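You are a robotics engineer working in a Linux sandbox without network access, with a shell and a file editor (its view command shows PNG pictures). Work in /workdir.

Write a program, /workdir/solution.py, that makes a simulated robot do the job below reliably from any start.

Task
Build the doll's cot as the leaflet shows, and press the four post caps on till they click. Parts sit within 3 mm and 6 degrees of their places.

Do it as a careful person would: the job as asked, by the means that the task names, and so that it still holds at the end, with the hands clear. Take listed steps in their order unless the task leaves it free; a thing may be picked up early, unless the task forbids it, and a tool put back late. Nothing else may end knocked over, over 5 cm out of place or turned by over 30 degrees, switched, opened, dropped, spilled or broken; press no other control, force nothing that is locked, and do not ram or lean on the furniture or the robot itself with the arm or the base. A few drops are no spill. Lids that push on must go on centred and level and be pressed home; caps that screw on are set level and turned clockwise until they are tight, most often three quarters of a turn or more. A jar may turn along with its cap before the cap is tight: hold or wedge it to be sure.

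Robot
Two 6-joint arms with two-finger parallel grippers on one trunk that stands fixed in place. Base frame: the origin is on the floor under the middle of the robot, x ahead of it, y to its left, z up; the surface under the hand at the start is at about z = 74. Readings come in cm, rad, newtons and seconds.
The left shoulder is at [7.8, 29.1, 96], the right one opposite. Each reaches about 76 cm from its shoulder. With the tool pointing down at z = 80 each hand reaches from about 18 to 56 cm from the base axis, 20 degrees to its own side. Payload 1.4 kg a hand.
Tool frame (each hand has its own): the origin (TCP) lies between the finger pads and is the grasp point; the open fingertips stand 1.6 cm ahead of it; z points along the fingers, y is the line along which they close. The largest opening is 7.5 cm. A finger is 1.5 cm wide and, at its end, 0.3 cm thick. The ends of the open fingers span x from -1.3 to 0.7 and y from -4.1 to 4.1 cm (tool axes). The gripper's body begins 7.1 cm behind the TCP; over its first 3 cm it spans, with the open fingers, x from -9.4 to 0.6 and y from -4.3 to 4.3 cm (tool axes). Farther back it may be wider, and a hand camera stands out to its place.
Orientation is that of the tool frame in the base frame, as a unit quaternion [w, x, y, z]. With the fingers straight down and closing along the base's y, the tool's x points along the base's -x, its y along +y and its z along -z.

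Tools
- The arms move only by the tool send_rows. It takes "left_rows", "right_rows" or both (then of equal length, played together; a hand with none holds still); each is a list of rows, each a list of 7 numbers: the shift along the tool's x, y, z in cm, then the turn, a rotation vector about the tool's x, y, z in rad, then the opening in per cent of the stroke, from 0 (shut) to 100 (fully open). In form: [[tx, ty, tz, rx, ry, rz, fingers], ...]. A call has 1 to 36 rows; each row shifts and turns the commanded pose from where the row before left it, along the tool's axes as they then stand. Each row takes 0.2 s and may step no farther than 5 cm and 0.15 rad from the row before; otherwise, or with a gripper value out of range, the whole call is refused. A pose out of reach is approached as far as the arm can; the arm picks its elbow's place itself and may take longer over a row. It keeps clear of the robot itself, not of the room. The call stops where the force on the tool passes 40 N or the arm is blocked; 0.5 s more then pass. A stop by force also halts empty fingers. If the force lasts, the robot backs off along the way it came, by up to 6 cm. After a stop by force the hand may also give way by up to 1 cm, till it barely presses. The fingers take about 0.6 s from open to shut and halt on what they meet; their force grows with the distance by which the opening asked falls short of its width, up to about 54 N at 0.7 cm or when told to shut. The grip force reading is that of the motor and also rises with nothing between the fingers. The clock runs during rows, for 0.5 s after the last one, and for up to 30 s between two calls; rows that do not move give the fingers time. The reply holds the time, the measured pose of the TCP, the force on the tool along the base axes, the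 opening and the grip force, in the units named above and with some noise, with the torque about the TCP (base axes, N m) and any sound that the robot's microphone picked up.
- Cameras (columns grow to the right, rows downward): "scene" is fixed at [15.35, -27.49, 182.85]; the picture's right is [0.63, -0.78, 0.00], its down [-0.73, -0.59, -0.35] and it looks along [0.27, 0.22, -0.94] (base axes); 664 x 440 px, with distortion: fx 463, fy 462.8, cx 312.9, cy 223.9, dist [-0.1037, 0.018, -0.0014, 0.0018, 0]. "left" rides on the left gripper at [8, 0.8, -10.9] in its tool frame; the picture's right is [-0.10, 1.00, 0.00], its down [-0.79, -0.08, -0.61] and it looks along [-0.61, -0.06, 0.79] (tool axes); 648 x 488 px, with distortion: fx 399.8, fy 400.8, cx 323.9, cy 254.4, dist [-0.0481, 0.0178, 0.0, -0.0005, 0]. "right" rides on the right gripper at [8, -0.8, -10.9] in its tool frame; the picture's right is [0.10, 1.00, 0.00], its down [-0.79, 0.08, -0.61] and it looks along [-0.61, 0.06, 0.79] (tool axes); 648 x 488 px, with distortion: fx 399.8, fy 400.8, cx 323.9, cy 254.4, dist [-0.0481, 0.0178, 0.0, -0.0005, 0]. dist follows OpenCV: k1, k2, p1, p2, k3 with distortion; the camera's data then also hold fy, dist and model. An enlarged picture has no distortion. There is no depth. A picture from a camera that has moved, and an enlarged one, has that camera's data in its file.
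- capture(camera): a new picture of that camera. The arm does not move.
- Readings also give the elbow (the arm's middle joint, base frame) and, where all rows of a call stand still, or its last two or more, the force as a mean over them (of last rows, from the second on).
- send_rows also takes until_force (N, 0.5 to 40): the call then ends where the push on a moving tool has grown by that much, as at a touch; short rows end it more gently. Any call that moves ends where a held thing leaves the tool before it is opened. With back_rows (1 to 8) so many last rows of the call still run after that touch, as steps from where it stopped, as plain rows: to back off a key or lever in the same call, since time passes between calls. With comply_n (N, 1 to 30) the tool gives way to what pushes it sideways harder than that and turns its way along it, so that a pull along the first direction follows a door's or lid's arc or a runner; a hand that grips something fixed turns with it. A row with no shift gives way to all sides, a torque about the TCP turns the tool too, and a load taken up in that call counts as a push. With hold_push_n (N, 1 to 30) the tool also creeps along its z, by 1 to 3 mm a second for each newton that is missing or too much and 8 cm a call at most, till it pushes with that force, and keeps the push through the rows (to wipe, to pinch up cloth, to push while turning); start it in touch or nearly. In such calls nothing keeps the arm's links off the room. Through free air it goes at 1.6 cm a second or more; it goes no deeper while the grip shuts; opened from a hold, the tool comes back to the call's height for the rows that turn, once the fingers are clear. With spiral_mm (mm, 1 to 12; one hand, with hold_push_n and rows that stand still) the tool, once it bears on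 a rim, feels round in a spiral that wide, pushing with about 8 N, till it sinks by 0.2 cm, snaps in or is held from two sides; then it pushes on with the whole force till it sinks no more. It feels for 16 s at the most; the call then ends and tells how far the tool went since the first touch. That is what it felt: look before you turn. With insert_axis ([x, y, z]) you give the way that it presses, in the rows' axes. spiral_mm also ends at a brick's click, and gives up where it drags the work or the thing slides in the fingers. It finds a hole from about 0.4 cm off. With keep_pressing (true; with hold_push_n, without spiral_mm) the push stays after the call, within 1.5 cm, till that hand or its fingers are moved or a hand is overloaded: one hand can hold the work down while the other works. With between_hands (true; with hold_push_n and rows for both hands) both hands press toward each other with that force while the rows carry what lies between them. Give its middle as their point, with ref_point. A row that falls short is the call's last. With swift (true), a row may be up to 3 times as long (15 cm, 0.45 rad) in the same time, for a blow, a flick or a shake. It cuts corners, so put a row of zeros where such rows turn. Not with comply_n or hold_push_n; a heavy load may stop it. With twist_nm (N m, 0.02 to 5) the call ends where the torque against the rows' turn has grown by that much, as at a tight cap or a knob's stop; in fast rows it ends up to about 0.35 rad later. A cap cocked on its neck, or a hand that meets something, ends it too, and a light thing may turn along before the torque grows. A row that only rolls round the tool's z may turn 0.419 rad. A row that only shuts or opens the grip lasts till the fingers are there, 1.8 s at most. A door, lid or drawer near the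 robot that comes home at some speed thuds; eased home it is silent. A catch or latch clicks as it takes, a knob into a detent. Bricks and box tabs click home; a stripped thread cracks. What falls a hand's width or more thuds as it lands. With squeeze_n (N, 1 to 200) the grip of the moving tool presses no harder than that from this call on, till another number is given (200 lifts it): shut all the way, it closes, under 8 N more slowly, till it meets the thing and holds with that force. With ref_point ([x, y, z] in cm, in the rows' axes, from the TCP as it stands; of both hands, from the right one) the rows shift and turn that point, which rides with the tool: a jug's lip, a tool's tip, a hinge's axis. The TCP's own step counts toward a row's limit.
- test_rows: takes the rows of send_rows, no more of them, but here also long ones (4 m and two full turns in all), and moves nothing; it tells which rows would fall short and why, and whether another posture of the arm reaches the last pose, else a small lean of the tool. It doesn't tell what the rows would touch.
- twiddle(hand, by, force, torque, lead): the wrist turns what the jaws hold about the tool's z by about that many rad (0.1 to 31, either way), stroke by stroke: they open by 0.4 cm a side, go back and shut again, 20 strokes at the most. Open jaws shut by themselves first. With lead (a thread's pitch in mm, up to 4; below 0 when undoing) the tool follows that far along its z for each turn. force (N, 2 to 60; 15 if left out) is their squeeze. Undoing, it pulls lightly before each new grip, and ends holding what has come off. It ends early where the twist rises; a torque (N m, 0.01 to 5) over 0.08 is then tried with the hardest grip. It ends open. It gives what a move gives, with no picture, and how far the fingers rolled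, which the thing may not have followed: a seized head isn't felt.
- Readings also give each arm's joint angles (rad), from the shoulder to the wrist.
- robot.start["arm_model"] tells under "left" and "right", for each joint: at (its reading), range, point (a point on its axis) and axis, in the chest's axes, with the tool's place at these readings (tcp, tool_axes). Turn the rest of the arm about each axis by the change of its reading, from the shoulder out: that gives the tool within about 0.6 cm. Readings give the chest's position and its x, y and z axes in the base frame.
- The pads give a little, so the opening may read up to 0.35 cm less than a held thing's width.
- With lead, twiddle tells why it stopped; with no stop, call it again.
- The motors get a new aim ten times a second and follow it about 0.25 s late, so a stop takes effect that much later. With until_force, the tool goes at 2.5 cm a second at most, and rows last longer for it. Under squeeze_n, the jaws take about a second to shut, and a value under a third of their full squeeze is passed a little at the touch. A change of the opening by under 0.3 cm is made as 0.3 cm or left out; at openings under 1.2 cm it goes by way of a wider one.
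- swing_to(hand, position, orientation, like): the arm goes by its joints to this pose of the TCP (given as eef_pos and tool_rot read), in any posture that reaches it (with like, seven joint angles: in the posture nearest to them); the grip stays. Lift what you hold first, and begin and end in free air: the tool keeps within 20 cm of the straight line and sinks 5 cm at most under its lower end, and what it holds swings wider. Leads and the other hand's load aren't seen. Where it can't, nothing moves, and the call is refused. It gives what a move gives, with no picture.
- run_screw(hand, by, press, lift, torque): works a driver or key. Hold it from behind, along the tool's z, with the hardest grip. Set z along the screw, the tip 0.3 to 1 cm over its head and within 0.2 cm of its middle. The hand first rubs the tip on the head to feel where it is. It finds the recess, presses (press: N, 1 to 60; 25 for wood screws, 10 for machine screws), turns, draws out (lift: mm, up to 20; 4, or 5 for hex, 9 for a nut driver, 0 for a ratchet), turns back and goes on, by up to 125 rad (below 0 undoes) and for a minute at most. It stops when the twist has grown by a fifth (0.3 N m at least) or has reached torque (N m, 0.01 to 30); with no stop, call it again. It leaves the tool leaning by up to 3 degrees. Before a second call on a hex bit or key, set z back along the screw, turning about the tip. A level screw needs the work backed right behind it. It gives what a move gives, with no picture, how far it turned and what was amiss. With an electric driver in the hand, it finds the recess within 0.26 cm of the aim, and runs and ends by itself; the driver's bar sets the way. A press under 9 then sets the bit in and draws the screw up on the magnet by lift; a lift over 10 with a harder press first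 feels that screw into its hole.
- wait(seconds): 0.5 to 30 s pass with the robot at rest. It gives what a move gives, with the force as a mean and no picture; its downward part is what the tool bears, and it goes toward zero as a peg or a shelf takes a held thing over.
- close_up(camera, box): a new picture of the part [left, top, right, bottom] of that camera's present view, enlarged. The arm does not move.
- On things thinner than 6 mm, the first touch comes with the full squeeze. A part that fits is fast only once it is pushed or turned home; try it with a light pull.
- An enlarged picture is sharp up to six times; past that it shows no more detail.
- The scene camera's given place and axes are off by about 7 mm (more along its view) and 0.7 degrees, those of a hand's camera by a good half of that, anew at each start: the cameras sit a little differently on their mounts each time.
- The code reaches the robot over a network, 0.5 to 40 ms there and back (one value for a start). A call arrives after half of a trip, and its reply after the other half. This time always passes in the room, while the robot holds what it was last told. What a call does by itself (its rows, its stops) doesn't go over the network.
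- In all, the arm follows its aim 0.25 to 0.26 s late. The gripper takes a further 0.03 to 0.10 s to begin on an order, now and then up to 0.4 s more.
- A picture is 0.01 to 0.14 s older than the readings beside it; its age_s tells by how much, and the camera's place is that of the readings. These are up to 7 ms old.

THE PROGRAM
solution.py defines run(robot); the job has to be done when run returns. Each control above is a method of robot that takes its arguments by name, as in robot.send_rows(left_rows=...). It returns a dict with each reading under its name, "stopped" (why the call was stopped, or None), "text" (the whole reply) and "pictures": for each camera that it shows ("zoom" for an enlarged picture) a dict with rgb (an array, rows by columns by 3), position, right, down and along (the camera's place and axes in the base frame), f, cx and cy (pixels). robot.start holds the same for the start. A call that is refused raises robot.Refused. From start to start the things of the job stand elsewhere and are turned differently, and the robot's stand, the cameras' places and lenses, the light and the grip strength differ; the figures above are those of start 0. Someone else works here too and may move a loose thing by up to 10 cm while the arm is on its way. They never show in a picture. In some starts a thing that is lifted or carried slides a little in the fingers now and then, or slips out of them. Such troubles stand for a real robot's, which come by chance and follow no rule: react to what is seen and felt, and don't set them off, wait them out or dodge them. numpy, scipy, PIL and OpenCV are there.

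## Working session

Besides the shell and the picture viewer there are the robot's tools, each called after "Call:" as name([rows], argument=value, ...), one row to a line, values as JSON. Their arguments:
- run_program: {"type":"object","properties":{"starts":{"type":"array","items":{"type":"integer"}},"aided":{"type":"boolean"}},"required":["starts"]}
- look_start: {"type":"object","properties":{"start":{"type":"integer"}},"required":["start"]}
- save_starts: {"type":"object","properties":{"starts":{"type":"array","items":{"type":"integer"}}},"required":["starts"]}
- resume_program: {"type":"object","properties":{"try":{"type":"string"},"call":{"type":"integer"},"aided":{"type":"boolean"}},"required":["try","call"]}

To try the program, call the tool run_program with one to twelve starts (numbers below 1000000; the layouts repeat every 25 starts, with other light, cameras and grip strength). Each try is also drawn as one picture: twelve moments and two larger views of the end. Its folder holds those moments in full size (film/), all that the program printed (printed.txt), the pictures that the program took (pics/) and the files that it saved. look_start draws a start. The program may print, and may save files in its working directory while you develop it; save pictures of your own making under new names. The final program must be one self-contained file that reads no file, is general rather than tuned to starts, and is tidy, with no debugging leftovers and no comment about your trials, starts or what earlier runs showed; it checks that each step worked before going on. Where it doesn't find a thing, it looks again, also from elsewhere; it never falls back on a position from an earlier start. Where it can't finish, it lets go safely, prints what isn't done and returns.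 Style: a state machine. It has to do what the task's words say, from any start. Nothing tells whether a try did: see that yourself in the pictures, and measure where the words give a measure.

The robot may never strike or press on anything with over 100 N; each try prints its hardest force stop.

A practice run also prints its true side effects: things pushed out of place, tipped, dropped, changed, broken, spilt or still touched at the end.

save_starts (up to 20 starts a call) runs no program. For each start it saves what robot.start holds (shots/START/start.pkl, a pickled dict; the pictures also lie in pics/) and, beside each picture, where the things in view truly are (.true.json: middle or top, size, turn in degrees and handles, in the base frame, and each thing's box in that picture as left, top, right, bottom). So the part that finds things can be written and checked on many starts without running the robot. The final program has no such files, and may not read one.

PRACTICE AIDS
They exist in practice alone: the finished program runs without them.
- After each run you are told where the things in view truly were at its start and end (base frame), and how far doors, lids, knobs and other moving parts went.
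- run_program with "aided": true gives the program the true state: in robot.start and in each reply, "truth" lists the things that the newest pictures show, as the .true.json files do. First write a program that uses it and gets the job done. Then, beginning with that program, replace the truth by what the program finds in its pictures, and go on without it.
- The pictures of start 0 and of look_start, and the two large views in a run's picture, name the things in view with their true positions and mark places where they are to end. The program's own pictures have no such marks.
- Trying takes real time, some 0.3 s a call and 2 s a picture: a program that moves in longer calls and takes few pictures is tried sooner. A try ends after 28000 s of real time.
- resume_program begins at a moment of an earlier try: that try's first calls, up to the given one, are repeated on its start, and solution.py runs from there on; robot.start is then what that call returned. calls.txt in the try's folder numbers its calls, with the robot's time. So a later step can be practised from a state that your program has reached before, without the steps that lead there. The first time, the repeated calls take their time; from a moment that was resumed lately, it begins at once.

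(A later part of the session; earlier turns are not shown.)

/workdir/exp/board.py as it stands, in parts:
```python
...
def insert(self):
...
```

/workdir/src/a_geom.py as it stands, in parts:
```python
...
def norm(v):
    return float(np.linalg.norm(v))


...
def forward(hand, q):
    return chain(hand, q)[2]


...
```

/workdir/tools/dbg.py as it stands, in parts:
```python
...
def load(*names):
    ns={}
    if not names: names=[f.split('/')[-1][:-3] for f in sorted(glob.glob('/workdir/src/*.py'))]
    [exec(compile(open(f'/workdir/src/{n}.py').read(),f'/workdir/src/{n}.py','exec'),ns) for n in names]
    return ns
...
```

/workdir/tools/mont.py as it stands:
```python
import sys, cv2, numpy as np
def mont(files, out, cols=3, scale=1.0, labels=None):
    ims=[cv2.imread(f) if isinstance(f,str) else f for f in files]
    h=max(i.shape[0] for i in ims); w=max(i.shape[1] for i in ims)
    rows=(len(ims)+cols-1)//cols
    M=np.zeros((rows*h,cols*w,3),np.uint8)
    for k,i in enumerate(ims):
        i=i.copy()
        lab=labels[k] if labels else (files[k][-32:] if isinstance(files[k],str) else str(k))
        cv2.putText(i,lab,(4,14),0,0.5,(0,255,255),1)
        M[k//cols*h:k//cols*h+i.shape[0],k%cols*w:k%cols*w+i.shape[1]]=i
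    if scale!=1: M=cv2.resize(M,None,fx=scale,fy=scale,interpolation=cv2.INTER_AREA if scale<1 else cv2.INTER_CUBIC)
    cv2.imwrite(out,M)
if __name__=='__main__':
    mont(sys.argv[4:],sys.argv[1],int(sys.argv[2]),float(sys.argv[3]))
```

```bash
cd /workdir && cat > /tmp/mv.py <<'E'
import sys; sys.path.insert(0,'/workdir/tools')
from dbg import *
ns=load(); globals().update(ns)
for d in ['014_start6','014_start7','017_start6','018_start6','021_start6']:
    V=pickle.load(open(f'/workdir/runs/{d}/views.pk','rb'))
    print(d,len(V))
    for v in V[:27]:
        F=[t for t in v['truth'] or [] if t['name']=='cot frame']; T=forward(v['hand'],v['q'])[:3,3]
        if v['pic']>=16 or d=='014_start7': print('  ',v['pic'],v['hand'][0],T.round(),F and (F[0]['centre'][:2],round(norm(T-F[0]['centre']))),end='')
    print()
E
python3 /tmp/mv.py; grep -il "moved\|someone" runs/*start[67]/*.txt | head
```

```text
014_start6 35
   16 l [ 41.  17. 100.] ([42.1, -14.1], 36)   17 l [ 32.  15. 100.] ([42.1, -14.1], 36)   18 l [ 36.   4. 100.] ([42.1, -14.1], 26)   19 l [ 21.   2. 105.] ([42.1, -14.1], 35)   20 l [ 19.  18. 105.] ([42.1, -14.1], 46)   21 l [ 31.   2. 100.] ([42.1, -14.1], 26)   22 l [ 34.  11. 105.] ([42.1, -14.1], 35)   23 l [ 27.  -3. 100.] ([42.1, -14.1], 26)   24 r [ 44. -24.  97.] ([36.0, -14.1], 19)   25 r [ 37. -10.  98.] ([36.0, -14.1], 17)   26 r [ 25.  -6. 100.] ([36.0, -14.1], 23)   27 r [ 33. -31. 100.] ([36.0, -14.1], 25)
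014_start7 35
   1 l [ 18.  14. 100.] ([38.5, -9.7], 36)   2 l [ 28.  15. 105.] ([38.5, -9.7], 36)   3 l [ 25.  24. 100.] ([38.5, -9.7], 41)   4 l [ 32.  30. 105.] ([38.5, -9.7], 46)   5 l [ 25.  36. 100.] ([38.5, -9.7], 51)   6 r [ 18. -14. 100.] ([38.5, -9.7], 28)   7 r [ 28. -17. 105.] ([38.5, -9.7], 26)   8 r [ 26. -26. 100.] ([38.5, -9.7], 28)   9 r [ 32. -33. 105.] ([38.5, -9.7], 33)   10 r [ 24. -38. 100.] ([38.5, -9.7], 36)   11 r [ 26. -47. 105.] ([38.5, -9.7], 45)   12 l [ 28. -13.  88.] ([38.5, -9.7], 12)   13 l [44. -2. 88.] ([38.5, -9.7], 11)   14 l [29. -7. 88.] ([38.5, -9.7], 12)   15 l [35. -5. 92.] ([38.5, -9.7], 11)   16 l [25.  8. 96.] ([38.5, -9.7], 27)   17 l [38. 13. 96.] ([38.5, -9.7], 27)   18 l [ 15.  22. 105.] ([38.5, -9.7], 45)   19 l [ 20.  -4. 100.] ([38.5, -9.7], 27)   20 l [36. -3. 91.] ([38.5, -9.7], 12)   21 l [ 29.  19. 100.] ([38.5, -9.7], 36)   22 l [40. -4. 92.] ([38.5, -9.7], 11)   23 l [ 32. -10.  91.] ([38.5, -9.7], 11)   24 r [ 28. -12.  89.] ([38.5, -9.7], 12)   25 r [24.  0. 91.] ([38.5, -9.7], 20)   26 r [ 43. -16.  90.] ([38.5, -9.7], 12)   27 r [ 24. -28.  96.] ([38.5, -9.7], 27)
017_start6 70
   16 r [ 44. -24.  97.] ([42.1, -14.1], 18)   17 r [34. -7. 97.] ([42.1, -14.1], 18)   18 r [ 33. -31. 100.] ([42.1, -14.1], 26)   19 r [ 23. -11. 100.] ([42.1, -14.1], 26)   20 r [ 44. -60.  80.] ([42.1, -14.1], 46)   21 r [ 43. -21.  82.] ([42.1, -14.1], 7)   22 r [ 42. -21.  81.] ([42.1, -14.1], 7)   23 r [ 42. -21.  81.] ([42.1, -14.1], 7)   24 r [ 42. -21.  82.] ([42.1, -14.1], 7)   25 r [ 44. -39.  80.] ([42.1, -14.1], 25)   26 r [ 42. -14.  82.] ([42.1, -14.1], 0)   27 r [ 42. -14.  81.] ([42.1, -14.1], 1)
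018_start6 85
   16 r [ 44. -24.  97.] ([42.1, -14.1], 18)   17 r [34. -7. 97.] ([42.1, -14.1], 18)   18 r [ 33. -31. 100.] ([42.1, -14.1], 26)   19 r [ 23. -11. 100.] ([42.1, -14.1], 26)   20 r [ 43. -60.  80.] ([42.1, -14.1], 46)   21 r [ 44. -39.  80.] ([42.1, -14.1], 25)   22 r [ 42. -14.  82.] ([42.1, -14.1], 0)   23 r [ 42. -14.  81.] ([42.1, -14.1], 1)   24 r [ 42. -14.  82.] ([42.1, -14.1], 0)   25 r [36.  4. 90.] ([42.1, -14.1], 21)   26 l [ 35.   4. 112.] ([42.1, -14.1], 35)   27 r [ 40. -26.  98.] ([42.1, -14.1], 20)
021_start6 116
   16 r [ 44. -24.  97.] ([42.1, -14.1], 18)   17 r [34. -7. 97.] ([42.1, -14.1], 18)   18 r [ 33. -31. 100.] ([42.1, -14.1], 26)   19 r [ 23. -11. 100.] ([42.1, -14.1], 26)   20 r [37.  4. 90.] ([42.1, -14.1], 21)   21 l [ 35.   4. 112.] ([42.1, -14.1], 35)   22 r [ 40. -26.  98.] ([42.1, -14.1], 20)   23 l [ 35.   4. 112.] ([42.1, -14.1], 35)   24 r [ 40. -26.  97.] ([42.1, -14.1], 19)   25 l [ 35.   4. 112.] ([42.1, -14.1], 35)   26 r [ 40. -26.  97.] ([42.1, -14.1], 19)   27 l [ 35.   4. 112.] ([42.1, -14.1], 35)
```

```bash
cd /workdir && wc -l src/*.py && cat src/a_geom.py src/b_solid.py src/c_parts.py
```

```text
  171 src/a_geom.py
   79 src/b_solid.py
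  197 src/c_parts.py
  239 src/d_pic.py
  119 src/e_calib.py
  173 src/f_arm.py
  292 src/g_sight.py
   83 src/h_route.py
  108 src/i_plan.py
  246 src/m_job.py
 1707 total
import copy
import functools
import itertools
import math

import cv2
import numpy as np
from scipy import linalg, ndimage
from scipy.sparse import csgraph
from scipy.spatial import ConvexHull
from scipy.spatial.transform import Rotation

# ---------------------------------------------------------------- poses


def pose(rot=None, at=(0, 0, 0)):
    """A 4 x 4 pose from a rotation matrix and a place."""
    T = np.eye(4)
    if rot is not None:
        T[:3, :3] = rot
    T[:3, 3] = at
    return T


def shift(x=0.0, y=0.0, z=0.0):
    return pose(None, (x, y, z))


def turn(x=0.0, y=0.0, z=0.0):
    return pose(cv2.Rodrigues(np.array([x, y, z], float))[0])


def flat(x, y, z, yaw):
    """An upright pose."""
    return shift(x, y, z) @ turn(z=yaw)


def inv(T):
    return pose(T[:3, :3].T, -T[:3, :3].T @ T[:3, 3])


def apply(T, points):
    return np.asarray(points, float) @ T[:3, :3].T + T[:3, 3]


def rotvec(T):
    return Rotation.from_matrix(T[:3, :3]).as_rotvec()


def to_vec(T):
    return np.r_[T[:3, 3], rotvec(T)]


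def from_vec(v):
    return shift(*v[:3]) @ turn(*v[3:6])


def yaw_of(T):
    return math.atan2(T[1, 0], T[0, 0])


def wrap(angle, period=2 * math.pi):
    return (angle + period / 2) % period - period / 2


def unit(v):
    v = np.asarray(v, float)
    return v / np.maximum(np.linalg.norm(v, axis=-1, keepdims=True), 1e-12)


def norm(v):
    return float(np.linalg.norm(v))


def moved(poses, by):
    """A pose or a stack of poses, shifted along the room's axes."""
    poses = np.array(poses)
    poses[..., :3, 3] += by
    return poses


def raised(poses, height):
    return moved(poses, (0, 0, height))


def between(A, B, share):
    """The pose that lies a share of the way from A to B."""
    T = A @ turn(*(share * rotvec(inv(A) @ B)))
    T[:3, 3] = A[:3, 3] + share * (B[:3, 3] - A[:3, 3])
    return T


DOWN = pose(np.diag([-1.0, 1.0, -1.0]))


def tool_pose(at, heading, pitch=0.0):
    """The tool with level jaws: its camera faces the heading, its fingers lean that way by pitch."""
    return flat(*at, heading) @ turn(y=-pitch) @ DOWN


# ---------------------------------------------------------------- the arms' build

SIDE = {"left": -1.0, "right": 1.0}
UPPER_ARM, FOREARM, FOREARM_KINK = 26.4, math.hypot(24.5, 6.0), math.atan2(6.0, 24.5)
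WRIST_DROP = 7.4
WRIST_IN_TOOL = np.array([-4.4, 0.0, -16.63])
JOINT_LOW = np.array([-1.5, -1.2, 0.25, -1.53, 0.45, -2.05])
JOINT_HIGH = np.array([2.0, 2.05, 2.75, 1.53, 2.69, 2.05])


def shoulder(hand):
    return np.array([6.0, -30.0 * SIDE[hand], 96.0])


def hinge(axis, angle, at=(0, 0, 0)):
    """A step followed by a turn about one of the three axes, for one angle or a stack of them."""
    T = np.tile(shift(*at), (*np.shape(angle), 1, 1))
    i, j = (axis + 1) % 3, (axis + 2) % 3
    T[..., i, i] = T[..., j, j] = np.cos(angle)
    T[..., j, i], T[..., i, j] = np.sin(angle), -np.sin(angle)
    return T


def chain(hand, q):
    """The six joints' points and axes, and the tool's pose, for one posture or a stack of them."""
    s, q, right_angle = SIDE[hand], np.moveaxis(np.asarray(q, float), -1, 0), math.pi / 2
    T, points, axes = np.eye(4), [], []
    for axis, sign, angle, step in ((2, s, q[0], shoulder(hand)), (1, 1, q[1], (2, 0, 0)),
                                    (1, 1, q[2] - right_angle, (0, 0, UPPER_ARM)), (1, 1, q[3] - right_angle, (24.5, 0, 6)),
                                    (0, -s, q[4] - right_angle, (0, 0, -WRIST_DROP)), (2, -s, q[5], (0, 0, 0))):
        T = T @ hinge(axis, sign * angle, step)
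        points.append(T[..., :3, 3])
        axes.append(sign * T[..., :3, axis])
    return np.stack(points, -2), np.stack(axes, -2), T @ (DOWN @ shift(*-WRIST_IN_TOOL))


def forward(hand, q):
    return chain(hand, q)[2]


def jacobian(hand, q, point):
    """The shift of a point that rides with the tool, and the tool's turn, for each joint's turn."""
    points, axes, _ = chain(hand, q)
    return np.vstack([np.cross(axes, point - points).T, axes.T])


def inverse(hand, T):
    """Joint angles for a pose or a stack of poses; where it is out of reach, the arm is stretched."""
    s = SIDE[hand]
    R = T[..., :3, :3]
    w = T[..., :3, 3] + R @ WRIST_IN_TOOL - shoulder(hand)
    az = np.arctan2(w[..., 1], w[..., 0])
    c, n = np.cos(az)[..., None], np.sin(az)[..., None]
    M = R * [-1, 1, -1]
    m0, m1 = c * M[..., 0, :] + n * M[..., 1, :], c * M[..., 1, :] - n * M[..., 0, :]
    lean = np.arctan2(m0[..., 2], M[..., 2, 2])
    sway = -np.arcsin(np.clip(m1[..., 2], -1, 1))
    roll = np.arctan2(m1[..., 0], m1[..., 1])
    dx = np.hypot(w[..., 0], w[..., 1]) - 2 + WRIST_DROP * np.sin(lean)
    dz = w[..., 2] + WRIST_DROP * np.cos(lean)
    span = np.hypot(dx, dz)
    bend = np.arccos(np.clip((span ** 2 - UPPER_ARM ** 2 - FOREARM ** 2) / (2 * UPPER_ARM * FOREARM), -1, 1))
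    q1 = np.arctan2(dx, dz) - np.arctan2(FOREARM * np.sin(bend), UPPER_ARM + FOREARM * np.cos(bend))
    q2 = bend + FOREARM_KINK
    return np.stack([s * az, q1, q2, lean + math.pi - q1 - q2, math.pi / 2 - s * sway, -s * roll], -1)


def room(q):
    """How far a posture is from the arm's limits, in about cm."""
    span = np.sqrt(UPPER_ARM ** 2 + FOREARM ** 2 + 2 * UPPER_ARM * FOREARM * np.cos(q[..., 2] - FOREARM_KINK))
    return np.minimum(15 * np.minimum(q - JOINT_LOW, JOINT_HIGH - q).min(-1), UPPER_ARM + FOREARM - span)


# ---------------------------------------------------------------- solids

WOOD, HOLE, BLUE, YELLOW, PINK, GREEN, WHITE, BROWN, METAL = range(9)
NOTHING = -1


class Solid:
    """A convex piece of one material, with sample points along its edges."""

    def __init__(self, corners, material, drawn=True, pitch=0.3):
        corners = np.asarray(corners, float)
        hull = ConvexHull(corners)
        self.material, self.corners = material, corners[hull.vertices]
        self.planes = np.unique(np.round(hull.equations, 5) + 0.0, axis=0)
        self.middle = (corners.min(0) + corners.max(0)) / 2
        self.radius = np.linalg.norm(corners - self.middle, axis=1).max()
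        samples = []
        for face, (simplex, others) in enumerate(zip(hull.simplices, hull.neighbors)):
            for k, other in enumerate(others):
                n0, n1 = hull.equations[face, :3], hull.equations[other, :3]
                if drawn and other > face and n0 @ n1 < 0.99995:
                    a, b = corners[np.delete(simplex, k)]
                    count = max(1, round(norm(b - a) / pitch))
                    samples += [np.r_[a + (b - a) * (i + 0.5) / count, unit(b - a), n0, n1] for i in range(count)]
        self.samples = np.array(samples).reshape(-1, 12)

    def depth(self, origin, rays):
        """How far each unit ray runs before it meets the solid."""
        slope = rays @ self.planes[:, :3].T
        slope[np.abs(slope) < 1e-9] = 1e-9
        t = -(self.planes[:, :3] @ origin + self.planes[:, 3]) / slope
        enter, leave = np.where(slope < 0, t, 0).max(1), np.where(slope > 0, t, np.inf).min(1)
        return np.where(enter < leave, enter, np.inf)


class Body:
    """A rigid thing made of solids. Its square edges count as creases if it is one plain piece, holes aside."""

    def __init__(self, solids):
        self.solids = solids
        self.samples = np.vstack([s.samples for s in solids])
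        self.materials = np.concatenate([np.full(len(s.samples), s.material) for s in solids])
        plain = sum(s.material != HOLE for s in solids) == 1
        self.creases = plain & (self.materials != HOLE) & ((self.samples[:, 6:9] * self.samples[:, 9:]).sum(1) < 0.3)
        self.corners = np.vstack([s.corners for s in solids])
        self.middles, self.radii = np.array([s.middle for s in solids]), np.array([s.radius for s in solids])


def box(xs, ys, zs, material, **options):
    return Solid(list(itertools.product(xs, ys, zs)), material, **options)


def round_solid(x, y, profile, material, sides=20, **options):
    """An upright solid of revolution from (radius, height) pairs."""
    a = np.arange(sides) * 2 * math.pi / sides
    grow = 2 / (1 + math.cos(math.pi / sides))
    rings = [np.c_[x + r * grow * np.cos(a), y + r * grow * np.sin(a), np.full(sides, z)] for r, z in profile]
    return Solid(np.vstack(rings), material, **options)


def hole(x, y, z, radius):
    return round_solid(x, y, [(radius, z - 0.02), (radius, z + 0.004)], HOLE, sides=14)


def cast(scene, rays):
    """Depth and material of what each ray from the camera meets in a list of (body, pose in the camera)."""
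    depth, material = np.full(len(rays), np.inf), np.full(len(rays), NOTHING)
    for body, T in scene:
        origin, local = inv(T)[:3, 3], rays @ T[:3, :3]
        to_middles = body.middles - origin
        passing = (to_middles ** 2).sum(1)[:, None] - (to_middles @ local.T) ** 2 < body.radii[:, None] ** 2
        for k in np.flatnonzero(passing.any(1)):
            near = np.flatnonzero(passing[k])
            found = body.solids[k].depth(origin, local[near])
            nearer = found < depth[near]
            depth[near[nearer]], material[near[nearer]] = found[nearer], body.solids[k].material
    return depth, material


# ---------------------------------------------------------------- the kit

TABLE = 74.0
BOTH = (-1, 1)
POST_X, POST_Y, POST_TOP, PIN_TOP, RAIL_TOP = 11.9, 6.4, 13.5, 16.0, 5.0
HOLES_X = (-6.9, -2.3, 2.3, 6.9)
TENON = 1.2


def block(xs, ys, zs, rounding=0.0):
    """The room that a piece takes: its middle, its half sizes, and a radius round its upright edges."""
    spans = np.array([xs, ys, zs], float)
    return np.r_[spans.mean(1), abs(spans[:, 1] - spans[:, 0]) / 2, rounding]


def column(x, y, zs, radius):
    return block((x, x), (y, y), zs, radius)


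class Kind:
    """A sort of thing: how it looks and the room it takes. Its origin is under its middle."""

    def __init__(self, name, material, solids, blocks, symmetry=math.pi):
        self.name, self.material, self.body, self.symmetry = name, material, Body(solids), symmetry
        self.blocks = np.array(blocks)
        self.half = abs(self.body.corners).max(0)[:2]
        self.height = self.body.corners[:, 2].max()


def frame_kind():
    solids, blocks = [], []
    for s in BOTH:
        side, end = ((-10.9, 10.9), (s * 5.3, s * 7.5), (3, RAIL_TOP)), ((s * 10.8, s * 13), (-5.4, 5.4), (3, RAIL_TOP))
        solids += [box(*side, WOOD), box(*end, WOOD), box((-10.9, 10.9), (s * 4.3, s * 5.3), (3, 3.8), WOOD)]
        blocks += [block(*side), block(*end), block((-10.9, 10.9), (s * 4.3, s * 5.3), (3, 4.5))]
    for sx, sy in itertools.product(BOTH, BOTH):
        x, y, wide = sx * POST_X, sy * POST_Y, (sx * 10.8, sx * 13)
        solids += [box(wide, (sy * 5.3, sy * 7.5), (0, RAIL_TOP), WOOD),
                   box(wide, (sy * 5.83, sy * 7.5), (RAIL_TOP, POST_TOP), WOOD),
                   round_solid(x, y, [(0.4, POST_TOP), (0.4, PIN_TOP - 0.15), (0.25, PIN_TOP)], WOOD)]
        solids += [box((x + k * 0.37, x + k * 1.1), (sy * 5.3, sy * 5.83), (RAIL_TOP, POST_TOP), WOOD) for k in BOTH]
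        solids += [box((sx * a, sx * b), (sy * 4.3, sy * 5.3), (3.8, 4.5), WOOD) for a, b in ((1.87, 4.93), (8.67, 10.8))]
        solids += [hole(sx * h, y, RAIL_TOP, 0.4) for h in HOLES_X[2:]]
        blocks += [block(wide, (sy * 5.3, sy * 7.5), (0, POST_TOP)), column(x, y, (POST_TOP, PIN_TOP), 0.4)]
    return Kind("frame", WOOD, solids, blocks)


def board_kind(name, material, side, top):
    def height(y):
        return top - (top - side) * (y / 5.75) ** 2

    outline = [(-5.75, 0), (5.75, 0)] + [(y, height(y)) for y in np.linspace(-5.75, 5.75, 13)]
    blocks = [block((-0.3, 0.3), (-y, y), (0, height(y - 1.0))) for y in (5.75, 4.4, 2.6)]
    return Kind(name, material, [Solid([(0.3 * s, y, z) for s in BOTH for y, z in outline], material)], blocks)


def plain_kind(name, material, x, y, height, extra=()):
    spans = (-x, x), (-y, y), (0, height)
    return Kind(name, material, [box(*spans, material), *extra], [block(*spans)])


FRAME = frame_kind()
SLAT = plain_kind("slat", BLUE, 1.8, 5.2, 1.0)
RAIL = plain_kind("top rail", WOOD, 13.0, 1.1, 1.4, [hole(x, 0, 1.4, 0.42) for x in (-POST_X, *HOLES_X, POST_X)])
HEADBOARD = board_kind("headboard", PINK, 7.85, 10.8)
FOOTBOARD = board_kind("footboard", GREEN, 6.05, 7.85)
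SPINDLE = Kind("spindle", WHITE,
               [round_solid(0, 0, profile, WHITE, pitch=0.2) for profile in
                ([(0.25, 0), (0.4, 0.15), (0.4, TENON)], [(0.62, TENON), (0.62, 9.65)], [(0.4, 9.65), (0.4, 10.55), (0.25, 10.7)])],
               [column(0, 0, (0, 10.7), 0.62)], symmetry=0.0)
CAP = Kind("post cap", YELLOW, [round_solid(0, 0, [(1.15, 0), (1.15, 1.52), (0.93, 2.09), (0.41, 2.4)], YELLOW, pitch=0.15)],
           [column(0, 0, (0, 2.4), 1.15)], symmetry=0.0)
STAND = plain_kind("spindle stand", BROWN, 4.69, 8.91, 2.5)
RACK = plain_kind("board rack", BROWN, 6.0, 4.0, 2.6)
SHEET = [apply(turn(y=0.53), (x, y, z)) for x in (0, 0.3) for y in (-21, 21) for z in (0.2, 30)]
LEAFLET = Kind("leaflet", WHITE, [Solid(SHEET, WHITE)],
               [block((0.586 * z - 0.3, 16), (-21, 21), (z, z + 2)) for z in range(0, 26, 2)], symmetry=2 * math.pi)
STAND_PLACES = [shift(x, y, 1.3) for x in (-2.5, 2.5) for y in (-6.75, -2.25, 2.25, 6.75)]
RACK_PLACES = {HEADBOARD: shift(-3.8, 0, 0.8), FOOTBOARD: shift(3.8, 0, 0.8)}

# ---------------------------------------------------------------- the hand

FULL_OPENING = 7.5
MOUNT = {"left": from_vec([8.0, 0.8, -10.9, -0.498, -0.548, 1.604]),
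         "right": from_vec([8.0, -0.8, -10.9, -0.532, -0.484, 1.415])}
# Sections of a finger: z, front x, back x, and outer and inner y from the pad's face.
FINGER_SECTIONS = np.array([(1.6, 0.45, -0.34, 0.22, 0.0), (1.5, 0.62, -0.75, 0.265, 0.0), (-1.04, 0.55, -2.82, 0.766, 0.056),
                            (-4.2, 0.62, -5.86, 2.01, 0.31), (-7.1, 0.62, -9.4, 2.4, 0.45)])


def finger_body(side):
    rings = [[(x, side * y, z) for x in (front, back) for y in (outer, inner)] for z, front, back, outer, inner in FINGER_SECTIONS]
    return [Solid(rings[i] + rings[i + 1], METAL, drawn=i < 3, pitch=0.12) for i in range(4)]


FINGERS = {side: Body(finger_body(side)) for side in BOTH}
PALM = Body([box((-9.4, 0.6), (-4.3, 4.3), (-10, -6.4), METAL, drawn=False)])


def hand_scene(mount, opening):
    """The fingers and the palm as their own camera sees them."""
    tool = inv(mount)
    return [(FINGERS[side], tool @ shift(y=side * opening / 2)) for side in BOTH] + [(PALM, tool)]


def finger_balls():
    """Balls (x, y, z, radius) that fill the finger on the +y side of a shut hand."""
    balls, z = [], 1.48
    while z > -7:
        front, back, outer, inner = (np.interp(-z, -FINGER_SECTIONS[:, 0], FINGER_SECTIONS[:, k]) for k in range(1, 5))
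        radius = (outer - inner) / 2
        pitch = max(0.5, 1.3 * radius)
        balls += [(x, inner + radius, z, radius) for x in np.linspace(front - radius, back + radius, 1 + int((front - back) / pitch))]
        z -= pitch
    return np.array(balls)


FINGER_BALLS = finger_balls()
PALM_BALLS = np.array([(x, y, -7.8, 1.2) for x in np.linspace(-8.3, -0.5, 5) for y in np.linspace(-3.4, 3.4, 5)]
                      + [(x, y, -10, 2.1) for x in (-7.3, -4.4, -1.5) for y in (-2.6, 0, 2.6)]
                      + [(-4.4, 0, z, r) for z, r in ((-12, 3.4), (-15, 3.6), (-18, 4.5), (-23, 4.5))]
                      + [(x, 0, -12, 1.3) for x in (0.5, 2.5, 4.5, 6.5)])


def hand_balls(hand, opening):
    finger = FINGER_BALLS + [0, opening / 2, 0, 0]
    return np.vstack([finger, finger * [1, -1, 1, 1], PALM_BALLS, np.r_[apply(MOUNT[hand], (0, 0, -1.2)), 2.1]])


def skin_balls(kind, place):
    """Points about 1.2 cm apart on the faces of a kind's blocks, as balls."""
    balls = []
    for x, y, z, *half, rounding in kind.blocks:
        half[2] = max(half[2] - rounding, 0.0)
        grid = np.array(list(itertools.product(*(np.linspace(-h, h, 1 + math.ceil(2 * h / 1.2)) for h in half))))
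        skin = grid[(abs(grid) > np.array(half) - 1e-6).any(1)]
        balls.append(np.c_[apply(place, skin + [x, y, z]), np.full(len(skin), rounding)])
    return np.vstack(balls)


# ---------------------------------------------------------------- things and the room between them

TRUNK = plain_kind("trunk", METAL, 8.0, 38.0, 27.0)
HAND = Kind("hand", METAL, PALM.solids,
            [block((-0.9 * (2.2 - z), 0.7), (-5, 5), (z, z + 1)) for z in np.arange(-7.4, 1)]
            + [block((-9.5, 0.7), (-6, 6), (-12, -6.6)), column(-4.4, 0, (-28, -12), 4.5), block((0, 10.5), (-2.8, 2.8), (-14, -9.5))])
FOREARM_TUBE = Kind("forearm", METAL, PALM.solids, [column(0, 0, (-4, FOREARM + 4), 5.5)])


class Thing:
    """Something of a kind, placed in the room or on a parent: another thing or a hand."""

    def __init__(self, kind, place=None, parent=None):
        self.kind, self.place, self.parent = kind, place, parent

    @property
    def pose(self):
        return self.place if self.parent is None else self.parent.pose @ self.place

    @property
    def root(self):
        """The thing that it stands on or in, else itself."""
        return self.parent if isinstance(self.parent, Thing) else self

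    def hand_to(self, parent):
        """Changes the parent and stays where it is."""
        self.place, self.parent = self.pose if parent is None else inv(parent.pose) @ self.pose, parent


def clearance(poses, balls, things, enough=4.0):
    """For each of a stack of poses, the least gap between the balls that ride with it and the things, up to `enough`."""
    poses = np.reshape(poses, (-1, 4, 4))
    points = (balls[:, :3] @ poses[:, :3, :3].transpose(0, 2, 1) + poses[:, None, :3, 3]).reshape(-1, 3)
    radii, gaps = np.tile(balls[:, 3], len(poses)), np.full(len(points), float(enough))
    for thing in things:
        T, blocks = thing.pose, thing.kind.blocks
        outer = blocks[:, 3:6] + blocks[:, 6:] * [1, 1, 0]
        low, high = (blocks[:, :3] - outer).min(0), (blocks[:, :3] + outer).max(0)
        middle, half = apply(T, (low + high) / 2), abs(T[:3, :3]) @ (high - low) / 2
        near = np.flatnonzero(abs(points[:, 0] - middle[0]) - radii < half[0] + enough)
        for axis in (1, 2):
            near = near[abs(points[near, axis] - middle[axis]) - radii[near] < half[axis] + enough]
        if len(near):
            local = (points[near] - T[:3, 3]) @ T[:3, :3]
            for piece in blocks:
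                x, y, z = (abs(local - piece[:3]) - piece[3:6]).T
                side = np.hypot(np.maximum(x, 0), np.maximum(y, 0)) + np.minimum(np.maximum(x, y), 0) - piece[6]
                gap = np.hypot(np.maximum(side, 0), np.maximum(z, 0)) + np.minimum(np.maximum(side, z), 0)
                gaps[near] = np.minimum(gaps[near], gap - radii[near])
    return gaps.reshape(len(poses), -1).min(1, initial=enough)


def height_over_table(poses, balls):
    poses = np.reshape(poses, (-1, 4, 4))
    return (poses[:, 2, :3] @ balls[:, :3].T + poses[:, 2, 3:] - balls[:, 3]).min(1) - TABLE
```

```bash
cd /workdir && cat src/f_arm.py src/h_route.py
```

```text
# ---------------------------------------------------------------- moving an arm

STIFFNESS = np.array([6500.0, 7100.0, 7400.0, 1500.0, 1500.0, 1200.0])  # N cm for each rad that a joint trails
FRICTION = np.radians([0.25, 0.6, 0.5, 0.35, 0.4, 0.4])  # how far a moving joint trails, as a first guess
RELUCTANCE = np.array([12.0, 3.0, 3.0, 0.5, 0.5, 0.3])  # small corrections are left to the wrist, which has less play
NO_FORCE = np.zeros(3), np.zeros(3)


class Trouble(Exception):
    """A step did not work as it should."""


class Link:
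    """The robot and its newest readings."""

    def __init__(self, robot):
        self.robot, self.readings = robot, robot.start

    def call(self, control, **arguments):
        try:
            self.readings = getattr(self.robot, control)(**arguments)
        except self.robot.Refused as refusal:
            raise Trouble(f"{control} was refused: {refusal}") from None
        return self.readings


def eased(length):
    """Shares of a way, one for each row, that start and end gently and never step by more than 1 / length."""
    rows = max(math.ceil(length * math.pi / 2), math.ceil(3 * math.sqrt(length)), 1)
    return (1 - np.cos(np.arange(1, rows + 1) * math.pi / rows)) / 2


class Arm:
    """One soft arm. `q` and `aim` are joint angles as read and as commanded; poses are true ones.

    `effort` is a force, and the point of the tool where it acts, that the arm keeps up while it moves.
    """

    def __init__(self, link, calibration, hand):
        self.link, self.calibration, self.hand = link, calibration, hand
        self.aim, self.friction, self.grip, self.effort = self.q, FRICTION.copy(), 100.0, NO_FORCE
        self.ways = np.zeros(6)  # how each joint last moved, as long as it is still pulled that way

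    def reading(self, name):
        return self.link.readings[f"{self.hand}_{name}"]

    @property
    def q(self):
        w, x, y, z = self.reading("tool_rot")
        return inverse(self.hand, pose(Rotation.from_quat([x, y, z, w]).as_matrix(), self.reading("eef_pos")))

    @property
    def pose(self):
        return self.pose_at(self.q)

    @property
    def opening(self):
        return self.reading("opening")

    def limbs(self):
        """The hand and the forearm, as things to keep clear of."""
        elbow, wrist = chain(self.hand, self.q)[0][2:4]
        along = unit(wrist - elbow)
        side = unit(np.cross((0, 0, 1), along))
        return [Thing(HAND, self.pose), Thing(FOREARM_TUBE, pose(np.c_[side, np.cross(along, side), along], elbow))]

    def pose_at(self, q):
        return self.calibration.tool(self.hand, q)

    def solve(self, T):
        return self.calibration.solve(self.hand, T)

    def strain(self, q, force, point):
        """How far the aim has to lie beyond the joints for a point of the tool to exert a force."""
        return jacobian(self.hand, q, apply(forward(self.hand, q), point))[:3].T @ force / STIFFNESS

    @property
    def lead(self):
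        return self.aim - self.q - self.strain(self.q, *self.effort)

    def send(self, aims, still=0, **options):
        """Commands these joint angles in turn, then stands still for some rows. Returns the robot's words."""
        rows, last = [], forward(self.hand, self.aim)
        for T in forward(self.hand, np.clip(np.reshape(aims, (-1, 6)), JOINT_LOW, JOINT_HIGH)):
            step = to_vec(inv(last) @ T)
            count = max(1, math.ceil(max(norm(step[:3]) / 4.5, norm(step[3:]) / 0.14)))
            stops = [between(last, T, i / count) for i in range(count + 1)]
            rows += [[*map(float, to_vec(inv(a) @ b)), self.grip] for a, b in zip(stops, stops[1:])]
            last = T
        rows += [[0.0] * 6 + [self.grip]] * still
        words, was = "", self.q
        for first in range(0, len(rows), 36):
            reply = self.link.call("send_rows", **{f"{self.hand}_rows": rows[first:first + 36]}, **options)
            words += reply["text"]
            if reply["stopped"] or "out of reach" in reply["text"]:
                self.find_aim()
                raise Trouble(f"the {self.hand} arm {reply['stopped'] or 'fell short'}")
        aim, went = inverse(self.hand, last), self.q - was
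        self.ways = np.where(abs(aim - self.aim) < 1e-4, self.ways, np.sign(went) * (abs(went) > 6e-4) * (went * (aim - self.q) > 0))
        self.aim = aim
        return words

    def find_aim(self):
        """After a stop the commanded pose is unknown: commands the pose where the tool is."""
        self.aim, self.ways = self.q, np.zeros(6)
        self.link.call("swing_to", hand=self.hand, position=self.reading("eef_pos"), orientation=self.reading("tool_rot"),
                       like=self.reading("joint angles"))

    def follow(self, path, still=0, free=True):
        """Runs through these joint angles; each joint is led by as much as its friction makes it trail."""
        aims, lead, last, run = [], np.clip(self.lead, -self.friction, self.friction), self.q, np.zeros(6)
        for q in path:
            run = np.where((q - last) * run >= 0, run, 0) + q - last
            lead = np.where(abs(run) > 0.001, np.sign(run) * self.friction, lead)
            aims.append(q + lead + self.strain(q, *self.effort))
            last = q
        words = self.send(aims, still)
        if free and self.effort is NO_FORCE:
            trailed = np.clip(self.lead * np.sign(run), 0, 0.02)
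            self.friction += 0.35 * (trailed - self.friction) * (abs(run) > 0.008)
        return words

    def swing(self, postures, speed=3.0):
        """Goes by the joints through these postures, at most `speed` cm a row."""
        path, last = [], self.q
        for q in postures:
            step = to_vec(inv(forward(self.hand, last)) @ forward(self.hand, q))
            length = max(norm(step[:3]), 28 * norm(step[3:]), 28 * abs(q - last).max()) / speed
            path += [last + share * (q - last) for share in eased(length)]
            last = q
        return self.follow(path, still=1)

    def glide(self, goal, speed=1.5, still=1, free=True):
        """Takes the tool along a straight line."""
        start = self.pose
        step = to_vec(inv(start) @ goal)
        shares = eased(max(norm(step[:3]), 20 * norm(step[3:])) / speed)
        return self.follow(self.solve(np.array([between(start, goal, share) for share in shares])), still, free)

    def miss(self, goal, point, lever):
        """How far a point of the tool is from its place at the goal, and the turn that is left times a lever."""
        now = self.pose
        return np.r_[apply(goal, point) - apply(now, point), lever * rotvec(goal @ inv(now))]

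    def creep(self, goal, point, lever):
        """One small step to a pose. A joint that turns back first has its friction to cross."""
        J = jacobian(self.hand, self.q, apply(self.pose, point)) * np.repeat([1, lever], 3)[:, None]
        step = np.linalg.solve(J.T @ J + np.diag(RELUCTANCE ** 2), J.T @ self.miss(goal, point, lever))
        way = np.sign(step) * (abs(step) * np.linalg.norm(J, axis=0) > 0.02)
        slack = np.maximum(self.friction - self.lead * way, 0) * (way != self.ways)
        return self.send([self.aim + abs(way) * step + 0.8 * way * slack], still=1)

    def settle(self, goal, point=(0, 0, 0), lever=6.0, within=0.1, tries=4):
        for _ in range(tries):
            if norm(self.miss(goal, point, lever)) < within:
                break
            self.creep(goal, point, lever)

    def press(self, force, point, rows=3):
        """Adds a force, exerted at a point of the tool, to what the arm does now."""
        extra = self.strain(self.q, force, point)
        return self.send([self.aim + extra * (i + 1) / rows for i in range(rows)], still=2)

    def relax(self):
        """Takes the push off what the tool touches, so that it stays put when it comes free."""
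        self.effort = NO_FORCE
        self.send([(self.aim + self.q) / 2, self.q], still=1)

    def set_opening(self, opening):
        self.grip = float(np.clip(100 * opening / FULL_OPENING, 0, 100))
        return self.send([], still=2)


# ---------------------------------------------------------------- ways through the room

LEAST_ROOM = 0.8  # how near a planned pose may come to the arm's limits


def azimuth(hand, point):
    return math.atan2(point[1] - shoulder(hand)[1], point[0] - shoulder(hand)[0])


def fan_pose(hand, heading, radius=24.0, height=100.0, pitch=0.0):
    """A pose high over the near part of the table, facing away from the shoulder."""
    return tool_pose((*shoulder(hand)[:2] + radius * np.array([math.cos(heading), math.sin(heading)]), height), heading, pitch)


def rest_pose(hand):
    return fan_pose(hand, -0.45 * SIDE[hand])


def gaps(poses, balls, things, enough=4.0):
    return np.minimum(clearance(poses, balls, things, enough), height_over_table(poses, balls))


def viewpoints(arm, target, distances):
    """Poses in reach from which the hand's camera looks down at a point, past its fingers."""
    poses = []
    for swerve, pitch, distance in itertools.product(np.linspace(-1.5, 1.5, 11), (-0.2, 0.0, 0.2, 0.4, 0.6), distances):
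        T = tool_pose((0, 0, 0), azimuth(arm.hand, target) + swerve, pitch)
        poses.append(shift(*target - apply(T @ MOUNT[arm.hand], distance * unit((0, -0.2, 1)))) @ T)
    poses = np.array(poses)
    return poses[room(arm.solve(poses)) > 1.5]


def in_view(hand, T, point):
    """Whether the camera has a point in its picture, on the near side of the fingers, with the tool at this pose."""
    x, y, z = apply(inv(T @ MOUNT[hand]), point)
    return abs(x) < 0.6 * z and -0.5 * z < y < 0.1 * z


def escapes(hand, T):
    """Poses above and behind a pose, where a way may begin or end."""
    inward, back = -unit((T[:3, 3] - shoulder(hand)) * [1, 1, 0]), unit(T[:3, 0] * [1, 1, 0] - T[:3, 2] * [1, 1, 0])
    poses = []
    for height, way in itertools.product((0, 2.5, 5, 9, 14, 19), (0 * back, 4 * inward, 10 * inward, 18 * inward, 5 * back, 12 * back)):
        away = moved(T, way + [0, 0, height])
        poses += [away, nudged(away, np.r_[0, 0, 0, 0.35 * np.cross((0, 0, 1), inward)])]
    return poses[2:]


def route(arm, goal, balls, things):
    """Postures on the way to a pose, the goal's too, such that moves by the joints keep the balls clear of the things."""
    hand = arm.hand
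    fan = [fan_pose(hand, SIDE[hand] * heading, *rest) for heading in (-0.5, -0.1, 0.3, 0.7, 1.0)
           for rest in ((22, 101, 0.0), (30, 107, 0.45))]
    poses = np.array([arm.pose, goal, *escapes(hand, arm.pose), *escapes(hand, goal), *fan])
    q, free = arm.solve(poses), gaps(poses, balls, things)
    marks = (np.array([(0, 0, 0, 1), (-9, 0, -9, 1), (9, 0, -11, 1), (0, 12, 0, 1)]) @ poses.transpose(0, 2, 1))[..., :3]
    apart = np.linalg.norm(marks[:, None] - marks, axis=-1).max(-1)

    @functools.cache
    def passable(a, b, margin):
        """The margin is waived near the ends, as far as they are close to something themselves."""
        stops = arm.pose_at(np.linspace(q[a], q[b], 2 + int(apart[a, b] / min(margin, 1.5))))
        funnels = [free[end] - 0.2 + 0.15 * np.linalg.norm(stops[:, :3, 3] - poses[end, :3, 3], axis=1) for end in (0, 1)]
        return (gaps(stops, balls, things, margin) >= np.minimum(np.minimum(*funnels), margin)).all()

    for margin in (2.5, 1.3, 0.6):
        usable = (room(q) > LEAST_ROOM) & (free >= np.minimum(margin, free[:2].min() - 0.1))
        usable[:2] = True
        cost = (apart + 4.0) * np.outer(usable, usable)
        for _ in range(250):
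            before, path = csgraph.dijkstra(cost, indices=0, return_predecessors=True)[1], [1]
            if before[1] < 0:
                break
            while path[0]:
                path.insert(0, before[path[0]])
            blocked = next((leg for leg in zip(path, path[1:]) if not passable(*leg, margin)), None)
            if blocked is None:
                return q[path[1:]]
            cost[blocked] = 0
            cost[:, blocked] += 2.0 * (cost[:, blocked] > 0)
    raise Trouble(f"the {hand} arm finds no free way")
```

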